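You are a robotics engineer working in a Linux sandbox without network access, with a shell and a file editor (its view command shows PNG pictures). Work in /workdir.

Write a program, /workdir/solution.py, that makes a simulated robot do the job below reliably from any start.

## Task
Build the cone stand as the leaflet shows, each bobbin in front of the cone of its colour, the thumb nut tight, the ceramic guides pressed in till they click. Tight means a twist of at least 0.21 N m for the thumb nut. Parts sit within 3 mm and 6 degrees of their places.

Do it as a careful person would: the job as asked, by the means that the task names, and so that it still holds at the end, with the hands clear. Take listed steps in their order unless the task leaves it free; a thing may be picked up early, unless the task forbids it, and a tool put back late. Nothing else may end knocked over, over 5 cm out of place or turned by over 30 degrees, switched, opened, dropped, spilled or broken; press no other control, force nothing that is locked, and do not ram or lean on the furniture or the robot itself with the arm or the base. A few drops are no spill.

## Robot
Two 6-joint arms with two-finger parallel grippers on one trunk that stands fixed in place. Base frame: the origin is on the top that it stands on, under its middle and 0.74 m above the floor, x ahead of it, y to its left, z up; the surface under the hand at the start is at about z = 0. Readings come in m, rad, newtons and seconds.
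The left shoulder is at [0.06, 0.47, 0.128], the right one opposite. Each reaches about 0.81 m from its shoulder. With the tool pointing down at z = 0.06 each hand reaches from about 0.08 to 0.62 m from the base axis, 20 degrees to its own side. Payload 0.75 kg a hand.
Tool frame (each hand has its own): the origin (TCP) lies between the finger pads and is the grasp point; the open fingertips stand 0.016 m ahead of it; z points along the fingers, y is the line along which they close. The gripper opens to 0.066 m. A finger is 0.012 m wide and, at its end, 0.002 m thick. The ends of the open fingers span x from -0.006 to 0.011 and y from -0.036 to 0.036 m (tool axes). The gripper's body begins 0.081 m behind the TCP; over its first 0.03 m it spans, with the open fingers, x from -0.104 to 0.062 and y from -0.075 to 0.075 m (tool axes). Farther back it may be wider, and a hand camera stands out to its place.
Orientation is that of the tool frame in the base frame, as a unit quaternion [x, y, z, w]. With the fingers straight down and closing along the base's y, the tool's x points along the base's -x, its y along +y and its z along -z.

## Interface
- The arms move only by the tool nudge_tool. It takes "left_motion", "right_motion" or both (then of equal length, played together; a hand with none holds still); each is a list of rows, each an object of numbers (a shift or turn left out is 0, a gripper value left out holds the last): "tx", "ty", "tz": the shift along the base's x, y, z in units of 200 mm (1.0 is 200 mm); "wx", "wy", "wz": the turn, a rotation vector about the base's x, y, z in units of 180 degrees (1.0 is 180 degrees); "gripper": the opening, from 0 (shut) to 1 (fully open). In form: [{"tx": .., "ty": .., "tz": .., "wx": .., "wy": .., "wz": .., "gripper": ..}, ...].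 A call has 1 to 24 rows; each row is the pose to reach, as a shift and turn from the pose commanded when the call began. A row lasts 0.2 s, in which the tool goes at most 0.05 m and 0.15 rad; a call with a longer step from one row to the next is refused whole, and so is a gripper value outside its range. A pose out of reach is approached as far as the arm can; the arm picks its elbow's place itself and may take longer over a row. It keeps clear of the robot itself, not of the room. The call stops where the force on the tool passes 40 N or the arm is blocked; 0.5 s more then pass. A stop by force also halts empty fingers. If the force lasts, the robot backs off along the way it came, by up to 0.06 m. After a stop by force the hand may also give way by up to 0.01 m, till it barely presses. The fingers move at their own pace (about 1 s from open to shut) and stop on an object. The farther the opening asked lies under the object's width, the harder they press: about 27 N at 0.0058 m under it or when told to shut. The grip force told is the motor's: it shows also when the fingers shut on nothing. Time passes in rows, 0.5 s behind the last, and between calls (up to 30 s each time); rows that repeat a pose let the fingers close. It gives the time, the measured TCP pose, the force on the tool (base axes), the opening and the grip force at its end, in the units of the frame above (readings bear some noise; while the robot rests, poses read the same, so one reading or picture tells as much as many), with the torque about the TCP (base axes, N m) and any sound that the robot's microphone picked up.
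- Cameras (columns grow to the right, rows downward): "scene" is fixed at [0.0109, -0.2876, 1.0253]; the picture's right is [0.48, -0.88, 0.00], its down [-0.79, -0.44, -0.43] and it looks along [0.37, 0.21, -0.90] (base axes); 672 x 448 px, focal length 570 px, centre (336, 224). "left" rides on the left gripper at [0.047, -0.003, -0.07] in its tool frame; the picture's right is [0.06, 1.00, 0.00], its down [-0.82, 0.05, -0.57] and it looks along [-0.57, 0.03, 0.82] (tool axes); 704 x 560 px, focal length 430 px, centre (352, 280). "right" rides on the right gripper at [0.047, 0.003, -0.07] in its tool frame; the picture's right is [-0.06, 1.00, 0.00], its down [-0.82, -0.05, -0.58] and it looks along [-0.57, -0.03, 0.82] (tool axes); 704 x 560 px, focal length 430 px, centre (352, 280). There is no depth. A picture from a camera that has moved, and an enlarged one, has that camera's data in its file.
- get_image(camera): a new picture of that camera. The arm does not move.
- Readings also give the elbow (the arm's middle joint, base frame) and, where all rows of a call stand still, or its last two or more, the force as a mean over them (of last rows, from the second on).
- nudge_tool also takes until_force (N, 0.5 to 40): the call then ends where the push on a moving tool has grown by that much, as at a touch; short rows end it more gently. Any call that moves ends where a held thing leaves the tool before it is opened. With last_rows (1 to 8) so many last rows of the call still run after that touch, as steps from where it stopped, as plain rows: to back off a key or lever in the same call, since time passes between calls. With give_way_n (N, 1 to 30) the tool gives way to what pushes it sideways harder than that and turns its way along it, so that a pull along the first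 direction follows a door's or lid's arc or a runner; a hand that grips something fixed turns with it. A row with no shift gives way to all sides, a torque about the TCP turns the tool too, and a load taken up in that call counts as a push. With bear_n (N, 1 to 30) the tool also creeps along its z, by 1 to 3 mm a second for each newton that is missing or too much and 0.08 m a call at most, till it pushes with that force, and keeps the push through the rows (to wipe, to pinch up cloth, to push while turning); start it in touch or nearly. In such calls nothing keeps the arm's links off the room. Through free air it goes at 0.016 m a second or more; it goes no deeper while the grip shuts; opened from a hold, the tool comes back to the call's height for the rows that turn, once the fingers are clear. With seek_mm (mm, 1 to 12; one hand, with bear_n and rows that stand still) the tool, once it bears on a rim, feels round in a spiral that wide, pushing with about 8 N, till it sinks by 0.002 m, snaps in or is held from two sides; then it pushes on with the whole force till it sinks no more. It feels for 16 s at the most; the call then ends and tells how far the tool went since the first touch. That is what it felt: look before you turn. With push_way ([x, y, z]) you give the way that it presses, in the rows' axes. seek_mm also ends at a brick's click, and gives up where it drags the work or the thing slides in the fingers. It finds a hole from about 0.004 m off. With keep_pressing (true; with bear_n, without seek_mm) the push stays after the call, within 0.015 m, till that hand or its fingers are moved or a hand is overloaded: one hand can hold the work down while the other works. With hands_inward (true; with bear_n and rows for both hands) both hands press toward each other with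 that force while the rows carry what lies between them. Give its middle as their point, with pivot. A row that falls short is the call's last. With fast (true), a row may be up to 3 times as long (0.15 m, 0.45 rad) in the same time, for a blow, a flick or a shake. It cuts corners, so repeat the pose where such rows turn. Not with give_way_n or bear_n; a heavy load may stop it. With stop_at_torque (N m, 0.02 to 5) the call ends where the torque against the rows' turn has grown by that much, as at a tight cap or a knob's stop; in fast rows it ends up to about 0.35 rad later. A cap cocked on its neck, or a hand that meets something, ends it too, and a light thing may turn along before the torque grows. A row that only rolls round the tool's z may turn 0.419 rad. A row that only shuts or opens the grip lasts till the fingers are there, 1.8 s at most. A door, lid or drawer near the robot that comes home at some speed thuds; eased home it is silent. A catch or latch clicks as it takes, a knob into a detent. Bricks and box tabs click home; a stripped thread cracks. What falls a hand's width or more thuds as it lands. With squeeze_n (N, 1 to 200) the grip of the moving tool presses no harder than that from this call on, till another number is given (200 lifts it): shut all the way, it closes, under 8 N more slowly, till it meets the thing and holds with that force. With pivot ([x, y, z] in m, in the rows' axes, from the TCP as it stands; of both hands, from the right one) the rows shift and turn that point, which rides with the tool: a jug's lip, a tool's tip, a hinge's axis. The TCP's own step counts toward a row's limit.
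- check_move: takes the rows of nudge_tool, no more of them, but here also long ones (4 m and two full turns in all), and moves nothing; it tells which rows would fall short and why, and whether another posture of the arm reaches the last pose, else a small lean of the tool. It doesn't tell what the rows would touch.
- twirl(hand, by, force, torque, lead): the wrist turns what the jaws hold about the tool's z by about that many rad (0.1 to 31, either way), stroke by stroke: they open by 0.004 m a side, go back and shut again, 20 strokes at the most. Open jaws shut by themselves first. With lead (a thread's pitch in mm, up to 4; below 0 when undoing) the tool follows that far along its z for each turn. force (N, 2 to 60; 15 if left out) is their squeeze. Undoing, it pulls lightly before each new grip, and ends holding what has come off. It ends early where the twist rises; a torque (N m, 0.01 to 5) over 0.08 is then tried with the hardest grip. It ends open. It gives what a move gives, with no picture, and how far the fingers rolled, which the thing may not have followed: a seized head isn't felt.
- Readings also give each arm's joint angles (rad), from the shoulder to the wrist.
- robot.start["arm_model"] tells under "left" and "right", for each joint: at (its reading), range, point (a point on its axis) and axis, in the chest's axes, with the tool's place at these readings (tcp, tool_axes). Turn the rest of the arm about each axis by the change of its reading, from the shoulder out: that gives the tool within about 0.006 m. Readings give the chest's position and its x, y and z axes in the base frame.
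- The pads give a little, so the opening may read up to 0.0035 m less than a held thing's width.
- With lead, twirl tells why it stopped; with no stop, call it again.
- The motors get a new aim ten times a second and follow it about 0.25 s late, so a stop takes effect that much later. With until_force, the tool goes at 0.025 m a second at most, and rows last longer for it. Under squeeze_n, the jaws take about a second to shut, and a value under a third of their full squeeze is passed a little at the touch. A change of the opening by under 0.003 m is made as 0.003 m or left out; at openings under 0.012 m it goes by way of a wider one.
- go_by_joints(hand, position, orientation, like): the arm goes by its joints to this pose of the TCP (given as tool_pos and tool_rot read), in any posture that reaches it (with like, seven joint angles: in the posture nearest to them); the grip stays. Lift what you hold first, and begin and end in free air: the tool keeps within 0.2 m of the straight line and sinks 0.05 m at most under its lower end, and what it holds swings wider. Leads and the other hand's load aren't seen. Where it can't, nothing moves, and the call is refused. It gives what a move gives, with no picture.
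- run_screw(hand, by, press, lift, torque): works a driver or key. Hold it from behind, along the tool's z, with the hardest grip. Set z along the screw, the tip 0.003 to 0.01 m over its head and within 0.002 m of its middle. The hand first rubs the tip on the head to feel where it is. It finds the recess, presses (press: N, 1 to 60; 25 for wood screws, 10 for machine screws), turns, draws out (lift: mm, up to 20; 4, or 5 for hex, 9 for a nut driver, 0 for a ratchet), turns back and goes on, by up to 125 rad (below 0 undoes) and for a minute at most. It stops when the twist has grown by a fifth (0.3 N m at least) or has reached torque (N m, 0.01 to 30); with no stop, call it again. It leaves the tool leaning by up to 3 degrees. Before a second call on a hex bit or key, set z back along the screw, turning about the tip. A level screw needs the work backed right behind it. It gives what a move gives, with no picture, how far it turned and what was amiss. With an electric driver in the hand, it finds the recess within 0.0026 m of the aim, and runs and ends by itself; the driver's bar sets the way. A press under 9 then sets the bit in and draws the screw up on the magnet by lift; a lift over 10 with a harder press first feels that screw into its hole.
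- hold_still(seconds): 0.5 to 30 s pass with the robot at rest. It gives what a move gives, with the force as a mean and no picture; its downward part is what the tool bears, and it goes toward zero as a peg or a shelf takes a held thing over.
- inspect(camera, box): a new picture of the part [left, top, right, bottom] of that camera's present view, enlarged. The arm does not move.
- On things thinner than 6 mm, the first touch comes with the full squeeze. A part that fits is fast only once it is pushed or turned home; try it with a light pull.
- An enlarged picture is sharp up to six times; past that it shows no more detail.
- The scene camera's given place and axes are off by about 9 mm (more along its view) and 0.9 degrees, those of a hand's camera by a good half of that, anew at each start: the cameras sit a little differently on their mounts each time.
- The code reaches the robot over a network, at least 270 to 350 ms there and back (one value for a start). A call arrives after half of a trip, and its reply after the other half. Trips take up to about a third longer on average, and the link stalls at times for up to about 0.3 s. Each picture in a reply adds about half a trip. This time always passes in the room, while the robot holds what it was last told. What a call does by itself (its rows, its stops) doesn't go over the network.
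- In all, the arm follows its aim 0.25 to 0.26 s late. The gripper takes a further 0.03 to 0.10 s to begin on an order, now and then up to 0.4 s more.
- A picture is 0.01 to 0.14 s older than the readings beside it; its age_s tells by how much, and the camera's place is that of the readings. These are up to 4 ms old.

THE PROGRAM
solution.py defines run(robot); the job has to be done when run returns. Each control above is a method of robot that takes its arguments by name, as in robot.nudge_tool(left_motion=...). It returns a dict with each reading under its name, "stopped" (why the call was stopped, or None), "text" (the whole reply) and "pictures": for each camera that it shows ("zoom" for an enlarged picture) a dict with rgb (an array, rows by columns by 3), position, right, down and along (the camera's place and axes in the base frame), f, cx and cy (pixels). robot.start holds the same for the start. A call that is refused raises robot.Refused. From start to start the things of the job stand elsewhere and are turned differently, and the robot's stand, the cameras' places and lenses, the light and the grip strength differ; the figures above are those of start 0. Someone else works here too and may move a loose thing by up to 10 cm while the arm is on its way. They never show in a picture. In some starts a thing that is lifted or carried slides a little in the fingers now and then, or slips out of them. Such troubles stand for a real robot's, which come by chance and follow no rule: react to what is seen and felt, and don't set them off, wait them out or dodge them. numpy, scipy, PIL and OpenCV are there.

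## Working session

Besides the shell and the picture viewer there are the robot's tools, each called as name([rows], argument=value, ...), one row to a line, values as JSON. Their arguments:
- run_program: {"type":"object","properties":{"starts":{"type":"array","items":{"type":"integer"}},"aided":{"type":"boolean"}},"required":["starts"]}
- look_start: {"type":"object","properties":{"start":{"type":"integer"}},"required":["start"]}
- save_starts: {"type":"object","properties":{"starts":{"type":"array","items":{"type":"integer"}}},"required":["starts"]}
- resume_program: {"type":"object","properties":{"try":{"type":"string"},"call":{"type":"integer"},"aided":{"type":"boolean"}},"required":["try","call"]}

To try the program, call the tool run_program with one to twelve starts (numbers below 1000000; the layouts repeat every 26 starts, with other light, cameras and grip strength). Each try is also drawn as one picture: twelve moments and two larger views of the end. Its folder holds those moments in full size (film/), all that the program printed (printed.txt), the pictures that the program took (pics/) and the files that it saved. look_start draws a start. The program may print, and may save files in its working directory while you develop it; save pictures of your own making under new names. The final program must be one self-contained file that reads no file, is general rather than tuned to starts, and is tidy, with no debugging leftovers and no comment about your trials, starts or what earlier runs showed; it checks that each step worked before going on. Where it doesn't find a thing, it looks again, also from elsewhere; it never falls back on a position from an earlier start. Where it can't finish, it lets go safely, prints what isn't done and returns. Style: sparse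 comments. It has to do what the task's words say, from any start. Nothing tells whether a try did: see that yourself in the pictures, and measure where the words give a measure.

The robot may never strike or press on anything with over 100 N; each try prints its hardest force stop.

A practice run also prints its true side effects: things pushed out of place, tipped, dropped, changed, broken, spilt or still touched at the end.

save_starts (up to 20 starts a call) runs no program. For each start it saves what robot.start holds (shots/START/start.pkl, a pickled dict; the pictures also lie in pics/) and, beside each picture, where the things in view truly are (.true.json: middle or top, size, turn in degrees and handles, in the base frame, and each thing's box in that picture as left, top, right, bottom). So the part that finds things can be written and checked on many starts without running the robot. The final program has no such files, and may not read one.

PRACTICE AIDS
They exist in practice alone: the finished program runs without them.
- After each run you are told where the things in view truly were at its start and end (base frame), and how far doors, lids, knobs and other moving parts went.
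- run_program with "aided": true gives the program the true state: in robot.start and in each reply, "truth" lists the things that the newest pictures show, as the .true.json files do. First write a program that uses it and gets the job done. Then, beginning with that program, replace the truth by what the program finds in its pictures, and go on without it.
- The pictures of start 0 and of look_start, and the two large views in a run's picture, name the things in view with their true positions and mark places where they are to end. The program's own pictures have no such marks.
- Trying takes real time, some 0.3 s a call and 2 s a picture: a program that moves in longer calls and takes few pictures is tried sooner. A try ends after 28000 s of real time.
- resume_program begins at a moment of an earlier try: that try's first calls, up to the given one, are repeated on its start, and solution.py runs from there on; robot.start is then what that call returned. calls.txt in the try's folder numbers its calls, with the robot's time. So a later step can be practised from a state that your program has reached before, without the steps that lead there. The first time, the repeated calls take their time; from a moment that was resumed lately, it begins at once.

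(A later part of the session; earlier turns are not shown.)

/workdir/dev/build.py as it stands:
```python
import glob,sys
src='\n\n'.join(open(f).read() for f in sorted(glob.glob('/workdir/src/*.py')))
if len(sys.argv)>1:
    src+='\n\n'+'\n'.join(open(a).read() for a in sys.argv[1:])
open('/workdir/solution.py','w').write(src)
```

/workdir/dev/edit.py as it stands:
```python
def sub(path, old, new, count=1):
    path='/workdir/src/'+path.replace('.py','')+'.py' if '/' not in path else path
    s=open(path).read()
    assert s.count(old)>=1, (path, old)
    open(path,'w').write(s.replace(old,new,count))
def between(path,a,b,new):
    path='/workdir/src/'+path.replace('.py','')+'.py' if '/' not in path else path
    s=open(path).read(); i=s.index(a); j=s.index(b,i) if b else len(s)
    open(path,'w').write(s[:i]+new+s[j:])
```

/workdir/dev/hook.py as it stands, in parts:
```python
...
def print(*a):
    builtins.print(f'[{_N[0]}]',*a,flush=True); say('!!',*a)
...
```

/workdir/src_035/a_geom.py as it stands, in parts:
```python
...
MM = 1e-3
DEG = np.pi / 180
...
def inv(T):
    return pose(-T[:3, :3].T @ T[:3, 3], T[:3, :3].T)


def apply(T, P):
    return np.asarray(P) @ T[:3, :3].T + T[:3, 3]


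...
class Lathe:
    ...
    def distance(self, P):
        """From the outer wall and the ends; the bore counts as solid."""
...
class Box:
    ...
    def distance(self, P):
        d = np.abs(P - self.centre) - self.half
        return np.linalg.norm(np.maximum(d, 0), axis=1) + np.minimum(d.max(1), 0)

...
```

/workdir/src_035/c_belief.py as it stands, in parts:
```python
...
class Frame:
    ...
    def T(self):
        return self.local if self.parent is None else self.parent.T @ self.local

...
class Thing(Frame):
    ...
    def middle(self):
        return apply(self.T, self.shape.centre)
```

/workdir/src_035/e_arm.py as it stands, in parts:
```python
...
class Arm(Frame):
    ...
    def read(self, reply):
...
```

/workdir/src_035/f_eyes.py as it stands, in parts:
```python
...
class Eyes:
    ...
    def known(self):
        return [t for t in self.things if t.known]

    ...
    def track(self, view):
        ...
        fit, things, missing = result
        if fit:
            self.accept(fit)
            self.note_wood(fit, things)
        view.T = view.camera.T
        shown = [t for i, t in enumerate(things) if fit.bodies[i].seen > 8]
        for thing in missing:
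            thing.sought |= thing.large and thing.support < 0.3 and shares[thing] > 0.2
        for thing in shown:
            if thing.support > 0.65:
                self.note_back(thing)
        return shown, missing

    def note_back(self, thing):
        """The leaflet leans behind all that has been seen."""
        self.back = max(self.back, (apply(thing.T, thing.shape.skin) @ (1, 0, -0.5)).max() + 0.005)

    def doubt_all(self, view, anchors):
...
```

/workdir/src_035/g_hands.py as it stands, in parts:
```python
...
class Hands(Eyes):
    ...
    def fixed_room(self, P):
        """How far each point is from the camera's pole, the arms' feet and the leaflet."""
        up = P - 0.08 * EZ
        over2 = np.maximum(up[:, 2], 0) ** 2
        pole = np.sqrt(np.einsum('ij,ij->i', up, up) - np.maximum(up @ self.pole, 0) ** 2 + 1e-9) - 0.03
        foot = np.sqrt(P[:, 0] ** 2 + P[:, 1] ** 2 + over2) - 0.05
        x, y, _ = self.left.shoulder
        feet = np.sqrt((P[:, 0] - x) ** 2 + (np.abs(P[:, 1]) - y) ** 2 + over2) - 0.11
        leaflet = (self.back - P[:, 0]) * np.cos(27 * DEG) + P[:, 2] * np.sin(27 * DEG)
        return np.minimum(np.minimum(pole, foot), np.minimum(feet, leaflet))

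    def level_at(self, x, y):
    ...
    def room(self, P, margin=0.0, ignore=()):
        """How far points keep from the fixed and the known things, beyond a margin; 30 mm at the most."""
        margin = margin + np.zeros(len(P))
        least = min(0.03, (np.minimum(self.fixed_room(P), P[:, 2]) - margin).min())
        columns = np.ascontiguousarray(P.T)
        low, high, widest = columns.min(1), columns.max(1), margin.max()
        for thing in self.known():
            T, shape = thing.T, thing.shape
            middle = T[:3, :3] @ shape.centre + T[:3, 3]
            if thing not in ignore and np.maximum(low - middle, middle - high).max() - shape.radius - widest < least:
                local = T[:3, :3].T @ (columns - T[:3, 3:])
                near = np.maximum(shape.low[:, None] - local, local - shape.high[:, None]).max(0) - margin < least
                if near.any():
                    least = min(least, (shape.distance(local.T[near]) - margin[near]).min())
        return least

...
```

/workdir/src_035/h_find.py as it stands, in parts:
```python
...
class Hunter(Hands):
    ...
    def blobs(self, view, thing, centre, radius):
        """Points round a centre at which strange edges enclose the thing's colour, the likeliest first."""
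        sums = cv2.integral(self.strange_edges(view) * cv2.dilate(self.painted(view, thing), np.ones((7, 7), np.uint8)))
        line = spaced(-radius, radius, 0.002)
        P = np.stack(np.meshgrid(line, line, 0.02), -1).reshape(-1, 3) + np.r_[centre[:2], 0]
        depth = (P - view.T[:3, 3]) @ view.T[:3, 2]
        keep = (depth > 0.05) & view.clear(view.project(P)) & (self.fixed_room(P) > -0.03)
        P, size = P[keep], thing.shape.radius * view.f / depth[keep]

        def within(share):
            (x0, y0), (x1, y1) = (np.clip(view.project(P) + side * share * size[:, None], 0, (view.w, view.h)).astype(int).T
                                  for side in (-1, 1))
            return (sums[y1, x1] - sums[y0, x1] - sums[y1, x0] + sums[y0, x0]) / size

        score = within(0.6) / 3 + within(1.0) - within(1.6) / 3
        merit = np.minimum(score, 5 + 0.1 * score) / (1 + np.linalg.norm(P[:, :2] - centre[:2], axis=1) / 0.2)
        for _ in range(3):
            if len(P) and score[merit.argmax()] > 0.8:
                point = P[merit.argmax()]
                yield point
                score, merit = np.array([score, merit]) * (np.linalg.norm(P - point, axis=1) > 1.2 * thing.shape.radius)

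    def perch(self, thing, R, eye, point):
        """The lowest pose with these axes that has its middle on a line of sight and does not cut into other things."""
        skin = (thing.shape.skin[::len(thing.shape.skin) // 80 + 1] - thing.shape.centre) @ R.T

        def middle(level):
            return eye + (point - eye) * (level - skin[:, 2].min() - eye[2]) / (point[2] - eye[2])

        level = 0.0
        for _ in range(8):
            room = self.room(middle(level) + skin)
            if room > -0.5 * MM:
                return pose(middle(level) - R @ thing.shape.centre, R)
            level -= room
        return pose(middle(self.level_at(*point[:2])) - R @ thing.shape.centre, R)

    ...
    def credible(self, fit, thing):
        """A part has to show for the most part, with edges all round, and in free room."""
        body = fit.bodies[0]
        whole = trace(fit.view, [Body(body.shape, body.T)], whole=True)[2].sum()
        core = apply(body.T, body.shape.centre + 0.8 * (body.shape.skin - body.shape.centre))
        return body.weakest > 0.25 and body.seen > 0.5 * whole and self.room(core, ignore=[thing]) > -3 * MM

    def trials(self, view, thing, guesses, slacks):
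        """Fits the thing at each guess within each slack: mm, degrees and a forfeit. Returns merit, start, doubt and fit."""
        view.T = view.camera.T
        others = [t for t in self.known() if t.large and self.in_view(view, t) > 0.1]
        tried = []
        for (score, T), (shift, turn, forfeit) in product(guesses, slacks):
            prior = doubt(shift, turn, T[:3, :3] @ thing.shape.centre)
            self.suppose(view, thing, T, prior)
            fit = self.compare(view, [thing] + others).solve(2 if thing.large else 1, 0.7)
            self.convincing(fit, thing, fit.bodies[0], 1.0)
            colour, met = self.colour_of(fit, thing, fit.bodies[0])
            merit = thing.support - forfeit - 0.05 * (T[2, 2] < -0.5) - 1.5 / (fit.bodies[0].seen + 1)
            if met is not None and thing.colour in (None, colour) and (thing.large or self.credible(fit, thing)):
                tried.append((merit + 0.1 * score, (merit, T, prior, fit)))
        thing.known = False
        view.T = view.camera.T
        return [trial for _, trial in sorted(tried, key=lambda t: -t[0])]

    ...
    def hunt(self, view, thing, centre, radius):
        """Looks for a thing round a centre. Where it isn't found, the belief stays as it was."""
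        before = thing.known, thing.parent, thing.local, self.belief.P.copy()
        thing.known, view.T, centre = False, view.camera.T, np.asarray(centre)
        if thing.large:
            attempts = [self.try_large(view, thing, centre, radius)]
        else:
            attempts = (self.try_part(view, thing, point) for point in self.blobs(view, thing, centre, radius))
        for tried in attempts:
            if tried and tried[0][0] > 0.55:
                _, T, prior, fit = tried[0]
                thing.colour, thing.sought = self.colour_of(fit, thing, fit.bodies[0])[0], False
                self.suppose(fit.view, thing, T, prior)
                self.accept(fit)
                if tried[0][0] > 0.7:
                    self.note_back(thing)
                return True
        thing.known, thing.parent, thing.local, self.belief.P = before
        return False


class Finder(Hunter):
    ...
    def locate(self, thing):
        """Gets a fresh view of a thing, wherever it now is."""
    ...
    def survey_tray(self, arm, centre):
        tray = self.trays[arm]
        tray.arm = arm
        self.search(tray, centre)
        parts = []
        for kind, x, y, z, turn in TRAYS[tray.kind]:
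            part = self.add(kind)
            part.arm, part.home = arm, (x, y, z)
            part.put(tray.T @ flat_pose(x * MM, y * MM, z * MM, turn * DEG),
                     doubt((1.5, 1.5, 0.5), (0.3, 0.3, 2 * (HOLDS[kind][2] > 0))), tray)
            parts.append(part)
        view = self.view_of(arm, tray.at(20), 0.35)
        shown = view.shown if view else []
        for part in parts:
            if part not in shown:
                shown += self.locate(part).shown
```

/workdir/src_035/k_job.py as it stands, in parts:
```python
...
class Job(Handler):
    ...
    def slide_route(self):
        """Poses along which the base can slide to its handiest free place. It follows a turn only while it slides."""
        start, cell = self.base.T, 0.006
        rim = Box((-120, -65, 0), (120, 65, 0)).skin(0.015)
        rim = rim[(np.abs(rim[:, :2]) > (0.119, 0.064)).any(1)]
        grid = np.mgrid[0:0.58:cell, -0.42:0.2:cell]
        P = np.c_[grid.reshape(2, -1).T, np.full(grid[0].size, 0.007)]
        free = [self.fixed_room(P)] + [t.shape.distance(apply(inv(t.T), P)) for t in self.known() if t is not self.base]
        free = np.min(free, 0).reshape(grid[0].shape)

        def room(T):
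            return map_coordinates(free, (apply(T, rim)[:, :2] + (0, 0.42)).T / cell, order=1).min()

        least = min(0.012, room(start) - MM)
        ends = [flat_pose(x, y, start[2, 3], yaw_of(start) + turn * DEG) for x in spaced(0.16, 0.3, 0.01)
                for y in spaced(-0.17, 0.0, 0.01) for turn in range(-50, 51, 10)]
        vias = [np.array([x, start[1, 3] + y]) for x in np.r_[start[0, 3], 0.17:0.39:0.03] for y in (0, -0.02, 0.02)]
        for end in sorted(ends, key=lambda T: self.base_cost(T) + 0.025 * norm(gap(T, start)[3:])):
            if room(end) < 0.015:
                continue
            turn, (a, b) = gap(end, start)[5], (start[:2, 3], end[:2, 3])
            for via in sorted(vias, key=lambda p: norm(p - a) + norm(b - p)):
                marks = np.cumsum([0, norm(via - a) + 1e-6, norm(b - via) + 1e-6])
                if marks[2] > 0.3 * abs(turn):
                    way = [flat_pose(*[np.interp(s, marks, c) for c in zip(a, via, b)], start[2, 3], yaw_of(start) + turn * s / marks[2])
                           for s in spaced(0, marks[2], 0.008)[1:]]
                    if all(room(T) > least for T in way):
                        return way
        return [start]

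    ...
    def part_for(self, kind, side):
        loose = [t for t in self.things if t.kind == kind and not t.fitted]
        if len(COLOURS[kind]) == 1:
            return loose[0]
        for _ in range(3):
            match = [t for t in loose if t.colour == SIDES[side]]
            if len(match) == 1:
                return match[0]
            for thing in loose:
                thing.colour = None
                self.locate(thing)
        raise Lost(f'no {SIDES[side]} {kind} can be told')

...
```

```bash
cd /workdir && export OMP_NUM_THREADS=1; python3 dev/ov.py 035_start213 85,86,87,189,191,218 3 0.62; cat src/d_vision.py
```

```text
# ---------------------------------------------------------------- pictures

class Body:
    """A shape at a pose, as a picture is compared with it. `spread` maps a fit's unknowns to its shift and turn."""

    def __init__(self, shape, T, spread=None, traced=True):
        self.shape, self.T, self.spread, self.traced = shape, T.copy(), spread, traced
        self.support = self.seen = self.weakest = 0.0


class View:
    BINS = 8

    def __init__(self, picture, camera):
        self.rgb = np.ascontiguousarray(picture['rgb'])
        self.h, self.w = self.rgb.shape[:2]
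        self.f, self.c = picture['f'], np.array([picture['cx'], picture['cy']]) - 0.5
        self.camera, self.T = camera, camera.T
        self.blocked = np.zeros((self.h, self.w), bool)
        self.smooth = cv2.GaussianBlur(np.log(self.rgb.astype(np.float32) + 40), (0, 0), 0.8)
        self.gx = cv2.Sobel(self.smooth, cv2.CV_32F, 1, 0, scale=1 / 8)
        self.gy = cv2.Sobel(self.smooth, cv2.CV_32F, 0, 1, scale=1 / 8)
        self.floor = max(0.004, 1.6 * float(np.median(np.sqrt((self.gx[::3, ::3] ** 2 + self.gy[::3, ::3] ** 2).sum(2)))))
        self.maps = None

    def project(self, P):
        C = (np.asarray(P) - self.T[:3, 3]) @ self.T[:3, :3]
        return self.f * C[..., :2] / np.maximum(C[..., 2:], 1e-4) + self.c

    def rays(self, uv):
        d = (np.asarray(uv, float) - self.c) / self.f
        return np.concatenate([d, np.ones_like(d[..., :1])], -1) @ self.T[:3, :3].T

    def on_level(self, uv, z):
        d = self.rays(uv)
        return self.T[:3, 3] + d * (z - self.T[2, 3]) / np.minimum(d[..., 2:], -1e-3)

    def clear(self, uv, margin=3):
        x, y = np.rint(uv[..., 0]).astype(int), np.rint(uv[..., 1]).astype(int)
        inside = (x >= margin) & (x < self.w - margin) & (y >= margin) & (y < self.h - margin)
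        return inside & ~self.blocked[np.clip(y, 0, self.h - 1), np.clip(x, 0, self.w - 1)]

    def distances(self):
        """Per edge direction, the distance in pixels to the nearest edge that runs that way."""
        if self.maps is None:
            xx, xy, yy = (self.gx ** 2).sum(2), (self.gx * self.gy).sum(2), (self.gy ** 2).sum(2)
            phi = 0.5 * np.arctan2(2 * xy, xx - yy)
            size = np.sqrt(0.5 * (xx + yy + np.hypot(2 * xy, xx - yy))) * (300 / self.floor)
            size = np.minimum(size, 30000)
            edge = cv2.Canny((size * np.cos(phi)).astype(np.int16), (size * np.sin(phi)).astype(np.int16),
                             500, 1000, L2gradient=True) > 0
            ys, xs = np.nonzero(edge & ~self.blocked)
            self.maps = np.empty((self.BINS, self.h, self.w), np.float32)
            for k in range(self.BINS):
                near = np.abs(wrap(phi[ys, xs] - k * np.pi / self.BINS, np.pi)) < 0.9 * np.pi / self.BINS
                empty = np.ones((self.h, self.w), np.uint8)
                empty[ys[near], xs[near]] = 0
                self.maps[k] = np.minimum(cv2.distanceTransform(empty, cv2.DIST_L2, 3), 99)
        return self.maps

    def nearness(self, uv, normal, width):
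        """How near each model point lies to an edge of its direction, 0 to 1."""
        k = np.rint(np.arctan2(normal[..., 1], normal[..., 0]) / np.pi * self.BINS).astype(int) % self.BINS
        x, y = np.rint(uv[..., 0]).astype(int), np.rint(uv[..., 1]).astype(int)
        d = self.distances()[k, np.clip(y, 0, self.h - 1), np.clip(x, 0, self.w - 1)]
        return np.where(self.clear(uv, 1), 1 / (1 + (d / width) ** 2), 0.3)

    def edges_across(self, uv, normal, reach):
        """Along each normal: offsets of the edges found there and their strengths, 0 to 1."""
        d = np.arange(-reach - 1, reach + 1.01, 0.5, dtype=np.float32)
        at = (uv[:, None] + d[None, :, None] * normal[:, None]).astype(np.float32)
        gx, gy = (cv2.remap(g, at, None, cv2.INTER_CUBIC, borderMode=cv2.BORDER_REPLICATE) for g in (self.gx, self.gy))
        nx, ny = normal[:, None, None, 0], normal[:, None, None, 1]
        g = np.sqrt(((gx * nx + gy * ny) ** 2).sum(2))
        side = np.sqrt(((gy * nx - gx * ny) ** 2).sum(2))
        a, b, c = g[:, :-2], g[:, 1:-1], g[:, 2:]
        peak = (b >= a) & (b > c) & (side[:, 1:-1] < 0.6 * b + 0.5 * self.floor)
        offset = d[1:-1] + 0.25 * (a - c) / np.minimum(a - 2 * b + c, -1e-9) * peak
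        b = np.maximum(b - 0.6 * self.floor, 0)
        return offset, peak * b / (b + 3 * self.floor)


def camera_pose(picture):
    R = np.column_stack([picture['right'], picture['down'], picture['along']])
    u, _, vt = np.linalg.svd(R)
    return pose(picture['position'], u @ vt)


def first_hit(bodies, eye, D):
    best = np.full(len(D), np.inf)
    length2 = (D * D).sum(1)
    for b in bodies:
        c = apply(b.T, b.shape.centre) - eye
        close = np.flatnonzero(c @ c - (D @ c) ** 2 / length2 < b.shape.radius ** 2)
        if len(close):
            best[close] = np.minimum(best[close], b.shape.hit(apply(inv(b.T), eye), D[close] @ b.T[:3, :3]))
    return best


def trace(view, bodies, step=6, whole=False):
    """The edge points of the bodies that face the camera: place, tangent, weight and owner."""
    eye = view.T[:3, 3]
    found = [np.zeros((0, 8))]
    for i, b in enumerate(bodies):
        if b.traced:
            e = b.shape.edges(apply(inv(b.T), eye), step / view.f)
            P = apply(b.T, e[:, :3])
            keep = (view.clear(view.project(P)) | whole) & ((P - eye) @ view.T[:3, 2] > 0.02)
            found.append(np.c_[P, e[:, 3:6] @ b.T[:3, :3].T, e[:, 6], np.full(len(e), i)][keep])
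    e = np.vstack(found)
    D = e[:, :3] - eye
    depth = np.linalg.norm(D, axis=1)
    across = np.cross(D, e[:, 3:6]) / depth[:, None]
    shown = np.linalg.norm(across, axis=1) > 0.25
    across = unit(across) * (depth * 0.7 / view.f)[:, None]
    limit = 1 - (1.5 * MM + 2 * depth / view.f) / depth
    both = first_hit(bodies, eye, np.vstack([D + across, D - across])).reshape(2, -1)
    e = e[shown & (both.max(0) > limit)]
    return e[:, :3], e[:, 3:6], e[:, 6], e[:, 7].astype(int)


class Fit:
    """Moves the camera and the bodies, within their spreads, till the model's edges lie on the picture's."""

    def __init__(self, view, bodies, spread):
        self.view, self.bodies, self.spread = view, bodies, spread
        self.start = view.T.copy(), [b.T.copy() for b in bodies]
        self.z = np.zeros(spread.shape[1])
        self.score, self.cov = 0.0, np.eye(len(self.z))

    def put(self, z):
        self.z = z
        self.view.T = shifted(self.start[0], self.spread @ z)
        for b, T in zip(self.bodies, self.start[1]):
            if b.spread is not None:
                b.T = shifted(T, b.spread @ z)

    def sample(self, step):
        self.P, self.tangent, self.weight, self.owner = trace(self.view, self.bodies, step)
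        self.local = np.zeros_like(self.P)
        for i in np.unique(self.owner):
            self.local[self.owner == i] = apply(inv(self.bodies[i].T), self.P[self.owner == i])

    def linearise(self):
        """Picture places, normals and the motion of each point with each unknown."""
        view, P = self.view, self.P
        for i in np.unique(self.owner):
            P[self.owner == i] = apply(self.bodies[i].T, self.local[self.owner == i])
        R, eye = view.T[:3, :3], view.T[:3, 3]
        C = (P - eye) @ R
        lens = (R.T[None, :2] - C[:, :2, None] / C[:, 2, None, None] * R[:, 2]) * (view.f / C[:, 2])[:, None, None]
        t = unit(np.einsum('nij,nj->ni', lens, self.tangent))

        def motion(rows, origin):
            return np.concatenate([lens[rows], np.cross((P[rows] - origin)[:, None], lens[rows])], 2)

        J = -motion(slice(None), eye) @ self.spread
        for i in np.unique(self.owner):
            b, rows = self.bodies[i], self.owner == i
            if b.spread is not None:
                J[rows] += motion(rows, b.T[:3, 3]) @ b.spread
        return view.project(P), np.c_[-t[:, 1], t[:, 0]], J

    def search(self, seed, count=400, rounds=7):
        """A coarse search by chance over the whole spread. Returns a few different good guesses."""
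        self.sample(9)
        if len(self.P) < 8:
            return [self.z]
        uv, normal, J = self.linearise()
        rng = np.random.default_rng(seed)
        pick = rng.permutation(len(uv))[:220]
        uv, normal, J, w = uv[pick], normal[pick], J[pick], self.weight[pick] / self.weight[pick].sum()
        gain, axes = np.linalg.eigh(np.einsum('nik,nil->kl', J, J) / len(uv))
        gain = np.sqrt(np.maximum(gain, 1e-9))
        Z = rng.normal(size=(3 * count, len(self.z))) * 1.2 * (gain > 1.5) @ axes.T
        Z[0] = 0
        first = np.clip(0.4 * gain.max(), 2.0, 14)
        for width in np.geomspace(first, 1.5, rounds):
            moved = uv + (Z @ J.reshape(-1, len(self.z)).T).reshape(len(Z), -1, 2)
            score = self.view.nearness(moved, normal, width) @ w - 0.002 * ((Z + self.z) ** 2).sum(1)
            best = Z[np.argsort(-score)[:count // 10]]
            jitter = np.minimum(0.8 * width / gain, 0.7) * rng.normal(size=(count, len(self.z))) @ axes.T
            Z = np.vstack([best, best[(rng.random(count) ** 2 * len(best)).astype(int)] + jitter])
        guesses = []
        for z in best:
            if len(guesses) < 3 and all(norm((z - other) @ axes * gain) > 3 for other in guesses):
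                guesses.append(z)
        return [self.z + z for z in guesses]

    def refine(self, widths=(3, 2, 1.4, 1, 0.8, 0.7)):
        for n, width in enumerate(widths):
            if n % 3 == 0:
                self.sample(6)
            if len(self.P) < 6:
                self.score = 0.0
                for b in self.bodies:
                    b.support = b.seen = b.weakest = 0.0
                return self
            uv, normal, J = self.linearise()
            A = np.einsum('ni,nik->nk', normal, J)
            offset, strength = self.view.edges_across(uv, normal, np.ceil(2.5 * width + 1))
            dz, rows = np.zeros_like(self.z), np.arange(len(uv))
            for _ in range(3):
                like = strength ** 2 / (1 + ((offset - (A @ dz)[:, None]) / (1.3 * width)) ** 2) ** 2
                k = like.argmax(1)
                w = self.weight * like[rows, k] / 1.0 ** 2
                H = (A.T * w) @ A + np.eye(len(dz))
                dz = np.linalg.solve(H, A.T @ (w * offset[rows, k]) - self.z)
            self.put(self.z + dz)
        self.miss = offset[rows, k] - A @ dz
        self.uv, self.normal = uv + J @ dz, normal
        self.match = (strength > 0.2).astype(float) * np.exp(-0.5 * ((offset - (A @ dz)[:, None]) / 1.0) ** 2)
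        self.match = self.match.max(1)
        self.cov = np.linalg.inv(H)
        for i, b in enumerate(self.bodies):
            rows = self.owner == i
            b.seen = float(self.weight[rows].sum())
            b.support = float(self.match[rows] @ self.weight[rows] / (b.seen + 2))
            ways = (normal[rows] @ unit(np.array([[1, 0], [1, 1], [0, 1], [-1, 1]])).T) ** 4 * self.weight[rows, None]
            b.weakest = float((self.match[rows] @ ways / (ways.sum(0) + 1)).min())
        self.score = float(self.match @ self.weight / (self.weight.sum() + 2))
        return self

    def solve(self, tries=1, enough=0.8):
        results = []
        for seed in range(tries):
            if seed % 2:
                self.put(np.random.default_rng(seed).normal(size=len(self.z)))
            for z in self.search(seed):
                self.put(z)
                self.refine((3, 2, 1.2))
                results.append((self.score - 0.002 * self.z @ self.z, self.z))
            self.put(max(results, key=lambda r: r[0])[1])
            if self.refine((1.5, 1, 0.7)).score > enough:
                break
        return self


def tone(rgb):
    v = np.log(np.maximum(rgb, 0) + 10)
    return np.stack([v.mean(-1), v[..., 0] - v[..., 1], v[..., 2] - v[..., 1]], -1)


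def likeness(tones, kind, name):
    """How well each tone meets a colour of this kind of thing, 0 to 1."""
    def like(wanted):
        tolerance = np.array([0.45, 0.11, 0.13]) + 0.15 * np.abs(wanted) * (0, 1, 1)
        return np.exp(-0.5 * (((tones - wanted) / tolerance) ** 2).sum(-1))

    own = like(COLOURS[kind][name])
    return np.maximum(own, like(THREAD[name])) if kind == 'bobbin' else own


def surface_tones(view, bodies, body, count=10):
    """The tones of a grid of pixels that show this body."""
    corners = view.project(apply(body.T, body.shape.skin))
    low, high = np.clip(corners.min(0), 0, (view.w, view.h)), np.clip(corners.max(0), 0, (view.w, view.h))
    uv = np.stack(np.meshgrid(*np.linspace(low, high, count + 2)[1:-1].T), -1).reshape(-1, 2)
    uv = uv[view.clear(uv)]
    D, eye = view.rays(uv), view.T[:3, 3]
    own = first_hit([body], eye, D)
    uv = np.rint(uv[np.isfinite(own) & (own <= first_hit(bodies, eye, D))]).astype(int)
    return tone(np.exp(view.smooth[uv[:, 1], uv[:, 0]]) - 40)


def scan(view, shape, poses, tile, width, painted):
    """Slides the shape about each pose by up to half a tile. Returns the poses at which edges and colour fit, best first."""
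    def paint(uv):
        x, y = np.rint(np.clip(uv, 0, (view.w - 1, view.h - 1))).astype(int).T
        return painted[y, x].T

    inside = shape.skin[np.random.default_rng(0).permutation(len(shape.skin))[:24]] * 0.75 + 0.25 * shape.centre
    results = []
    for T in poses:
        depth = norm(apply(T, shape.centre) - view.T[:3, 3])
        line = spaced(-tile / 2, tile / 2, 1.2 * width * depth / view.f)
        shifts = np.stack(np.meshgrid(line, line, 0.0), -1).reshape(-1, 1, 3)
        uv = view.project(apply(T, inside) + shifts)
        clear = view.clear(uv, 1)
        colour = np.where(clear, paint(uv), 0.3).mean(1) * (clear.mean(1) > 0.25)
        shifts, colour = shifts[colour > 0.33], colour[colour > 0.33]
        if not len(colour):
            continue
        P, tangent, weight, _ = trace(view, [Body(shape, T)], max(6, 0.12 * shape.radius * view.f / depth), whole=True)
        if len(P) < 8:
            continue
        normal = unit(view.project(P + MM * tangent) - view.project(P))[:, ::-1] * (-1, 1)
        uv = view.project(P + shifts)
        contrast = np.abs(paint(uv + 1.3 * width * normal) - paint(uv - 1.3 * width * normal))
        edges = view.nearness(uv, normal, width) + np.where(view.clear(uv, 1), contrast, 0.1)
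        score = edges @ weight / weight.sum() + 0.4 * colour
        results.append((score.max(), pose(shifts[score.argmax(), 0]) @ T))
    return sorted(results, key=lambda r: -r[0])
```

View /workdir/v/a.png

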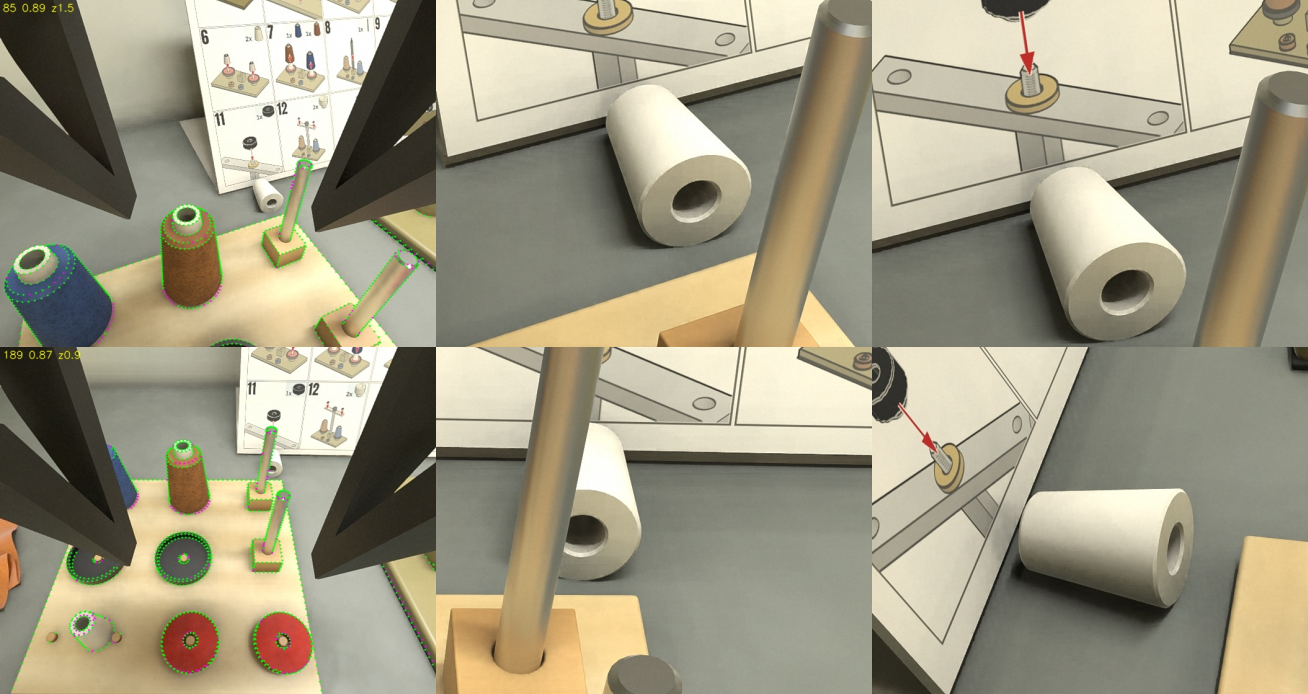

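```bash
cd /workdir && export OMP_NUM_THREADS=1; cat > /tmp/e.py <<'EOF'
exec(open('/workdir/dev/edit.py').read())
sub('g_hands','''        """How far each point is from the camera's pole, the arms' feet and the leaflet."""''','''        """How far each point is from the camera's pole and the feet of the robot."""''')
sub('g_hands','''        leaflet = (self.back - P[:, 0]) * np.cos(27 * DEG) + P[:, 2] * np.sin(27 * DEG)
        return np.minimum(np.minimum(pole, foot), np.minimum(feet, leaflet))
''','''        return np.minimum(np.minimum(pole, foot), feet)

    def leaflet_room(self, P):
        """The leaflet is taken to lean just behind the farthest thing that has been found."""
        return (self.back - P[:, 0]) * np.cos(27 * DEG) + P[:, 2] * np.sin(27 * DEG)
''')
sub('g_hands','''        least = min(0.03, (np.minimum(self.fixed_room(P), P[:, 2]) - margin).min())
''','''        open_air = P[:, 2] if 'leaflet' in ignore else np.minimum(P[:, 2], self.leaflet_room(P))
        least = min(0.03, (np.minimum(self.fixed_room(P), open_air) - margin).min())
''')
sub('k_job','free = [self.fixed_room(P)] + [t.shape.distance(apply(inv(t.T), P)) for t in self.known() if t is not self.base]\n        free = np.min(free, 0)',
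 'free = [t.shape.distance(apply(inv(t.T), P)) for t in self.known() if t is not self.base]\n        free = np.min(free + [self.fixed_room(P), self.leaflet_room(P)], 0)')
sub('f_eyes','''        for thing in shown:
            if thing.support > 0.65:
                self.note_back(thing)
        return shown, missing

    def note_back(self, thing):
        """The leaflet leans behind all that has been seen."""
        self.back = max(self.back, (apply(thing.T, thing.shape.skin) @ (1, 0, -0.5)).max() + 0.005)
''','''        return shown, missing
''')
sub('h_find','''                if tried[0][0] > 0.7:
                    self.note_back(thing)
''','''                self.back += max(0.005 - self.leaflet_room(apply(thing.T, thing.shape.skin)).min(), 0)
''')
sub('h_find','(self.fixed_room(P) > -0.03)','(self.fixed_room(P) > -0.03) & (self.leaflet_room(P) > -0.08)')
sub('h_find','room = self.room(middle(level) + skin)',"room = self.room(middle(level) + skin, ignore=['leaflet'])")
sub('h_find','self.room(core, ignore=[thing]) > -3 * MM',"self.room(core, ignore=[thing, 'leaflet']) > -3 * MM")
sub('h_find','''            merit = thing.support - forfeit - 0.05 * (T[2, 2] < -0.5) - 1.5 / (fit.bodies[0].seen + 1)
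''','''            drawn = not thing.large and self.leaflet_room(apply(T, thing.shape.skin)).min() < -5 * MM
            merit = thing.support - forfeit - 0.05 * (T[2, 2] < -0.5) - 0.12 * drawn - 1.5 / (fit.bodies[0].seen + 1)
''')
sub('h_find','''            if part not in shown:
                shown += self.locate(part).shown
''','''            try:
                shown += [] if part in shown else self.locate(part).shown
            except Lost as lost:
                print(f'{lost} as yet')
''')
sub('k_job','''        loose = [t for t in self.things if t.kind == kind and not t.fitted]
''','''        loose = sorted((t for t in self.things if t.kind == kind and not t.fitted), key=lambda t: not t.known)
''')
EOF
python3 /tmp/e.py; python3 dev/build.py; cat dev/t28.py | head -40
for s in 218 222 227 216 212; do echo "== $s"; awk '/checkpoint nut0/{f=1} /checkpoint guide0/{f=0} f' runs/035_start$s/log.txt | grep "turn q5\|grip [23][0-9]\|off \[" | tail -n 60 | awk '/turn/{printf "%s/%s ",$3,$5} /off/{printf "[z %s] ",$(NF-2)} /grip/{printf "\n  G%s ",$3}'; echo; done
```

```text
exec(open('/workdir/dev/off.py').read())
def fake_zoom(J,arm,pic,real=None):
    def picture_(a,box=None):
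        if box is None: return pic
        if real is not None: return real
        x0,y0,x1,y1=[int(v) for v in box]; s=min(704/(x1-x0),560/(y1-y0))
        p=dict(pic); p['rgb']=cv2.resize(pic['rgb'][y0:y1,x0:x1],None,fx=s,fy=s,interpolation=cv2.INTER_CUBIC)
        p['f']=pic['f']*s; p['cx']=(pic['cx']-x0)*s; p['cy']=(pic['cy']-y0)*s
        return p
    J.picture=picture_
def logged(J):
    tp=J.try_part; tr=J.trials
    def try_part(view,thing,point):
        t=time.time(); r=tp(view,thing,point)
        print('   part at',np.round(point*1e3),f'{time.time()-t:.1f}s',[(round(float(x[0]),2),round(angle_between(x[3].bodies[0].T[:3,2],EZ)/DEG)) for x in r[:4]]); return r
    J.try_part=try_part
if __name__=='__main__':
  ims=[]
  for call,z in ((11,13),(16,17),(20,21),(24,25),(28,29),(33,None),(36,37),(43,None)):
    J=load(glob.glob('/workdir/runs/027_start147/ck/*_base.pkl')[0]); A=J.right
    g=[t for t in J.things if t.kind=='guide'][1]; g.known=False; g.sought=True
    A.opening=.066; A.q=A.joints_for(pose((.33,-.3,.2),hand_axes(0)))
    fake_zoom(J,A,picture(pic_of('027_start147',call))); logged(J)
    v=J.look(A); J.track(v); t=time.time()
    ok=J.hunt(v,g,(.35,-.26),.16)
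    print(call,ok,f'{time.time()-t:.1f}s',g.middle*1e3,angle_between(g.axis,EZ)/DEG)
== 218
[z 6.6]] [z 6.8]] [z 6.8]] 2.40/-0.05 [z ]] [z ]] 
  G30.8 2.39/-0.02 [z 6.1]] 
  G30.1 2.39/-0.04 [z ]] 
  G30.2 2.39/-0.05 [z 3.7]] 
  G30.8 2.39/-0.02 [z 2.8]] 
  G30.4 2.40/-0.03 [z 2.3]] 
  G30.0 2.40/-0.05 [z 0.9]] 
  G30.8 2.39/-0.18 [z -0.2]] 
  G30.5 -2.61/0.24 [z -0.8]] -2.59/0.00 -2.57/-0.04 -2.54/-0.03 -2.52/-0.13 -2.51/-0.21 -2.50/-0.22 -2.48/-0.21 -2.47/-0.26 -2.46/-0.28 -2.45/-0.28 -2.44/-0.26 -2.43/-0.28 [z 1.9]] 
  G30.8 -2.65/0.25 [z -0.6]] -2.62/-0.02 -2.59/-0.00 -2.57/0.02 -2.56/-0.09 -2.55/-0.25 -2.54/-0.28 -2.54/-0.28 -2.53/-0.25 -2.52/-0.30 -2.52/-0.31 -2.51/-0.29 -2.51/-0.28 [z -0.3]] [z -1.2]] 
== 222
[z ]] 
  G29.8 [z 17.8]] [z 16.5]] [z 6.6]] [z 6.6]] [z 6.6]] 2.40/-0.01 [z 5.8]] [z 5.8]] 
  G30.4 2.39/-0.07 [z 4.8]] 
  G30.8 2.40/-0.05 [z ]] 
  G30.4 2.40/-0.04 [z 3.1]] 
  G30.0 2.40/-0.07 [z 2.4]] 
  G30.8 2.40/-0.08 [z 1.3]] 
  G30.8 2.40/-0.06 [z 0.3]] 
  G29.8 2.20/0.02 [z -0.2]] 2.24/-0.01 2.27/-0.27 2.29/-0.27 2.32/-0.30 2.33/-0.27 2.36/-0.30 2.37/-0.30 2.39/-0.34 2.41/-0.35 2.43/-0.32 2.45/-0.35 2.46/-0.38 [z 1.5]] [z -1.5]] 
== 227
[z -218.2]] 
  G30.0 [z 18.6]] [z 7.2]] [z 7.1]] [z 7.1]] 2.40/-0.09 [z 9.2]] [z 6.4]] 
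  G30.4 2.39/-0.05 [z 7.8]] 
  G30.8 2.39/-0.10 [z 4.7]] 
  G30.4 2.40/-0.02 [z 5.8]] 
  G30.4 2.39/-0.04 [z 3.3]] 
  G30.8 2.40/-0.03 [z 3.1]] 
  G30.6 2.39/-0.05 [z 1.2]] 
  G30.2 2.39/-0.14 [z -0.2]] 
  G30.8 -2.60/0.24 [z -0.8]] -2.58/0.00 -2.55/-0.04 -2.53/-0.05 -2.51/-0.15 -2.50/-0.26 -2.50/-0.29 -2.49/-0.30 -2.48/-0.25 -2.47/-0.31 -2.46/-0.29 -2.45/-0.32 -2.44/-0.27 [z 1.6]] [z -0.7]] 
== 216
[z -218.5]] 
  G30.8 [z 19.6]] [z 7.5]] [z 8.2]] [z 8.2]] 2.39/-0.01 [z 6.8]] [z 6.8]] 
  G30.8 2.39/-0.05 [z ]] 
  G30.8 2.40/-0.07 [z 5.4]] 
  G30.0 2.39/-0.09 [z 4.1]] 
  G30.0 2.40/-0.05 [z 2.7]] 
  G30.8 2.40/-0.07 [z 1.5]] 
  G30.8 2.39/-0.08 [z 0.4]] 
  G30.0 2.25/-0.01 [z ]] 2.28/-0.14 2.29/-0.26 2.31/-0.30 2.33/-0.25 2.35/-0.29 2.36/-0.32 2.38/-0.34 2.39/-0.34 2.41/-0.36 2.42/-0.40 2.43/-0.38 [z ]] [z -0.6]] 
== 212
[z -219.5]] 
  G30.6 [z 17.7]] [z 6.6]] [z ]] [z ]] 2.40/-0.08 [z 5.9]] [z 5.9]] 
  G30.6 2.39/-0.05 [z 4.7]] 
  G30.9 2.40/-0.02 [z 3.9]] 
  G30.9 2.39/-0.03 [z ]] 
  G30.3 2.40/-0.02 [z 1.8]] 
  G30.9 2.40/-0.02 [z 0.9]] 
  G30.9 2.40/-0.06 [z 0.3]] 
  G30.3 2.27/0.06 [z -0.9]] 2.30/-0.00 2.34/-0.02 2.36/-0.22 2.38/-0.29 2.40/-0.26 2.41/-0.29 2.43/-0.30 2.44/-0.29 2.46/-0.31 2.47/-0.36 2.48/-0.35 2.50/-0.34 [z 1.2]] [z -1.6]] 
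```

```bash
cd /workdir && show(){ awk -v a="checkpoint $2" -v b="checkpoint $3" '$0~a{f=1} $0~b{f=0} f' runs/035_start$1/log.txt | grep -v "trials\|try_part\|go miss" | cut -c1-110 | awk '/off/{printf "%s ", $0; n++; next} {if(n){print ""}; n=0; print}' | sed 's/  */ /g; s/tilt/t/g' | sed -n "$4"; }; echo 218 arm; show 218 guidearm0 washer0 5,34p; echo 228 arm; show 228 guidearm0 washer0 5,34p; echo 219 mast; show 219 mast0 guidearm0 5,34p
```

```text
218 arm
 [418] track 0.68 z5.0 0.2s righ82 guid55 guid65
 [420] track 0.68 z1.2 0.2s righ83 guid55 guid66
 423 grip 23.6
 [426] track 0.79 z2.9 0.5s base72 left86 bobb74 bobb74 guid80
 [428] track 0.77 z1.0 0.5s base75 left86 bobb75 bobb76 guid73
 off [-0.8 -0.4 29.4] t 0.2 off [-0.9 0.1 28.6] t 0.1 off [ 0.6 -0.1 31.5] t 0.2 off [-0. 0.3 17.4] t 0.1 
 [433] track 0.78 z0.8 0.5s base78 left85 bobb76 bobb77 guid77
 off [ 0.5 1.1 17.2] t 0.0 off [ 0.5 1.1 17.2] t 0.0 
 [435] track 0.78 z1.5 0.5s base78 left85 bobb81 bobb79 mast71 guid75
 off [0.3 1.1 6.5] t 1.0 
 [437] track 0.77 z0.8 0.5s base79 left86 bobb78 bobb79 mast44 guid76
 off [-0.7 1.1 6.3] t 1.3 
 [439] track 0.78 z0.7 0.5s base73 left84 bobb79 bobb82 mast58 guid80
 off [-0.4 0.9 6.2] t 1.8 off [-0.4 0.9 6.2] t 1.8 
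 [441] track 0.79 z1.1 0.5s base76 left86 bobb74 bobb76 guid81
 off [-0.9 0.1 31.9] t 0.2 off [ 0.3 0.5 27.4] t 0.2 off [-0.3 -0.3 17.2] t 0.1 
 [445] track 0.78 z0.7 0.4s base79 left84 bobb77 bobb78 mast80 guid75
 off [ 0.1 -0.2 17. ] t 0.3 off [ 0.1 -0.2 17. ] t 0.3 
 [447] track 0.76 z0.9 0.4s base74 left86 bobb80 bobb76 mast43 guid75
 off [ 1.2 -0. 5.9] t 1.0 
 [449] track 0.78 z1.4 0.3s base78 left84 bobb79 bobb78 mast67 guid77
 off [ 0.3 -0.1 6.1] t 1.1 
 [451] track 0.78 z1.4 0.6s base77 left85 bobb78 bobb80 guid71 MISS mast 0.26
 off [-0.7 0.7 6.1] t 1.8 
 [453] track 0.77 z1.1 0.3s base75 left85 bobb73 bobb75 guid73
 off [-0.4 -0.1 29.5] t 0.2 off [ 1. -0.1 17.2] t 0.1 
 [456] track 0.78 z1.1 0.3s base79 left86 bobb77 bobb78 mast73 guid75
 off [ 0.1 0.9 16.8] t 0.4 off [ 0.1 0.9 16.8] t 0.4 
 [458] track 0.79 z0.7 0.6s base80 left86 bobb80 bobb79 guid75 MISS mast 0.31
 off [ 1.5 -0.1 6.3] t 0.9 
228 arm
 [406] recheck moved guide arm [-0.19 1.06 -1.7 ] [1.12 1.06 0.05] score 0.83
 [406] track 0.79 z1.8 0.3s base77 righ89 bobb71 bobb42 guid87 guid89 guid75
 [408] track 0.81 z1.1 0.3s base79 righ91 bobb66 guid84 guid71 guid63
 410 grip 23.7
 [413] track 0.82 z1.3 0.5s base69 left95 bobb76 bobb86 guid85
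 [415] track 0.81 z0.8 0.4s base65 left95 bobb78 bobb89 guid85
 off [-0.3 1.7 29.1] t 0.1 off [-0.1 1.9 27.4] t 0.1 off [ 0.3 -0.4 32.2] t 0.2 off [ 0.3 -0.6 22.1] t 0.7 off [ 0.3 -0.6 22.1] t 0.7 
 [421] track 0.82 z0.7 0.4s base63 left94 bobb79 bobb88 guid86
 off [-0.7 -0.3 29.2] t 0.2 off [ 0.1 -0.1 16.9] t 0.2 
 [424] track 0.82 z0.7 0.4s base63 left94 bobb80 bobb89 guid86
 off [ 1.4 0.2 17.3] t 0.2 off [ 1.4 0.2 17.3] t 0.2 
 [426] track 0.79 z0.8 0.4s base62 left93 bobb78 bobb89 mast69 guid83
 off [ 0.3 -0.1 6.4] t 1.6 
 [428] track 0.76 z0.8 0.4s base56 left94 bobb78 bobb90 mast43 guid82
 off [ 0.1 -0.9 6.3] t 1.3 
 [430] track 0.79 z2.0 0.5s base66 left94 bobb79 bobb88 mast51 guid85 dish69
 off [0.4 0.1 6.3] t 1.8 
 [432] track 0.82 z1.0 0.5s base63 left96 bobb80 bobb88 guid85
 off [-0.6 -0.2 31.3] t 0.2 off [ 0.5 -0.2 22.3] t 0.9 off [ 0.5 -0.2 22.3] t 0.9 
 [436] track 0.80 z0.5 0.4s base58 left94 bobb77 bobb88 guid83
 off [ 1. 0.4 26.5] t 0.2 off [ 0.6 -0.3 30.9] t 0.6 off [-0.4 1.4 14.7] t 0.2 
 [440] track 0.81 z0.6 0.4s base60 left95 bobb80 bobb90 mast66 guid85
 off [ 0.4 1.7 14.5] t 0.1 off [ 0.4 1.7 14.5] t 0.1 
 [442] track 0.77 z0.3 0.5s base59 left95 bobb78 bobb90 guid77 MISS mast 0.37
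 off [ 0.3 -0.2 6.5] t 1.2 
 [444] track 0.78 z0.7 0.5s base56 left93 bobb80 bobb90 guid77 MISS mast 0.37
 off [0.5 0.1 6.2] t 1.3 
 [446] track 0.80 z1.7 0.3s base58 left94 bobb82 bobb90 mast73 guid83 dish55
 off [0.2 1.1 5.9] t 1.7 
 [448] track 0.81 z0.9 0.2s base60 left94 bobb79 bobb90 guid85
219 mast
 [342] track 0.82 z1.3 0.2s righ94 mast73 wash70 nut76
 [345] recheck moved mast [-2.36 0.19 0.78] [-0.06 0.49 0.27] score 0.76
 [345] track 0.83 z1.0 0.2s righ97 mast79 wash68 nut72
 348 grip 13.3
 [352] track 0.80 z4.0 0.8s base88 left95 mast59 spin72 spin59 dish98 dish94 felt68 cone93 cone94
 [354] recheck moved mast [-1.34 -0.45 3.45] [ 0.14 -0.41 1.36] score 0.80
 [354] track 0.86 z1.6 0.5s base89 left95 mast87 spin75 spin50 dish97 dish94 felt74 cone93 cone93
 off [ 0.5 -0.6 36.4] t 0.2 off [ 2. 3.4 28.4] t 1.1 off [ 2. 3.4 28.4] t 1.1 
 [358] track 0.87 z4.8 0.4s base89 left95 mast87 spin74 spin54 dish96 dish93 felt79 cone96 cone96
 off [ 0.6 0.9 31.6] t 0.1 off [ 0.2 -0.3 33. ] t 0.1 off [-0.3 -0.2 28.3] t 1.0 
 [363] track 0.86 z4.0 0.5s base86 left95 mast86 spin72 spin54 dish98 dish94 felt77 cone91 cone96
 off [-0.3 0.1 35.4] t 0.1 off [-0.3 0.3 28.6] t 1.2 off [-0.3 0.3 28.6] t 1.2 
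 [367] recheck moved mast [ 2.5 1.51 -0.09] [-0.51 0.9 0. ] score 0.85
 [367] track 0.87 z1.1 0.5s base85 left96 mast92 spin75 spin53 dish94 dish87 felt76 cone95 cone95
 off [ 0.5 -0. 32.8] t 0.1 off [ 0.1 0.4 28.2] t 1.1 
 [371] track 0.80 z3.1 0.5s base78 left96 mast59 spin76 spin56 dish95 dish91 felt75 cone93 cone95
 off [ 1.3 1. 35.4] t 0.3 off [ 0. -1.5 31.1] t 0.2 off [-0.2 -1. 33.6] t 0.1 off [-0. 0.2 32.4] t 0.0 off [-0.5 -0. 27.8] t 0.8 
 [378] recheck moved mast [ 6.9 0.55 -0.68] [-0.16 2.59 -0.06] score 0.81
 [378] track 0.86 z0.8 0.5s base87 left96 mast87 spin75 spin40 dish96 dish89 felt76 cone94 cone96
 off [ 0. 1.4 34.4] t 0.2 off [ 0.3 -0.2 32.3] t 0.1 off [-1.4 1.2 28.4] t 1.1 
 [383] track 0.81 z1.7 0.7s base83 left96 mast53 spin76 dish94 dish86 felt82 cone95 cone96 MISS spindle 0.37
 off [ 1.4 1.6 35.3] t 0.4 off [-0.9 -2.2 29.5] t 0.5 off [-0.9 -0.1 34.9] t 0.1 off [-0.5 0. 31.5] t 0.1 off [-1.4 0.2 28.3] t 1.0 
!! the mast does not go in; trying again
 390 grip 13.3
 [393] track 0.75 z3.1 0.3s base81 left94 righ93 bobb93 mast53 nut82 dish89 felt69 cone69
 [395] track 0.83 z4.0 0.5s base90 left93 righ91 bobb91 mast83 nut71 dish93 felt58 cone67
 off [-0.8 1.8 34.1] t 0.4 off [-0.4 0.5 32.6] t 0.1 off [ 0.5 1.6 27.6] t 0.8 off [ 0.5 1.6 27.6] t 0.8 
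 [400] track 0.82 z6.1 0.4s base84 left94 righ94 bobb92 mast79 nut77 dish88 felt66 cone78
 off [-0.5 -1.2 34.2] t 0.2 off [-0.2 0.2 33.1] t 0.0 off [ 0. 1.1 28. ] t 0.8 
 [405] recheck moved mast [ 1.4 -3.19 -0.31] [ 1.08 0.51 -0.36] score 0.77
```

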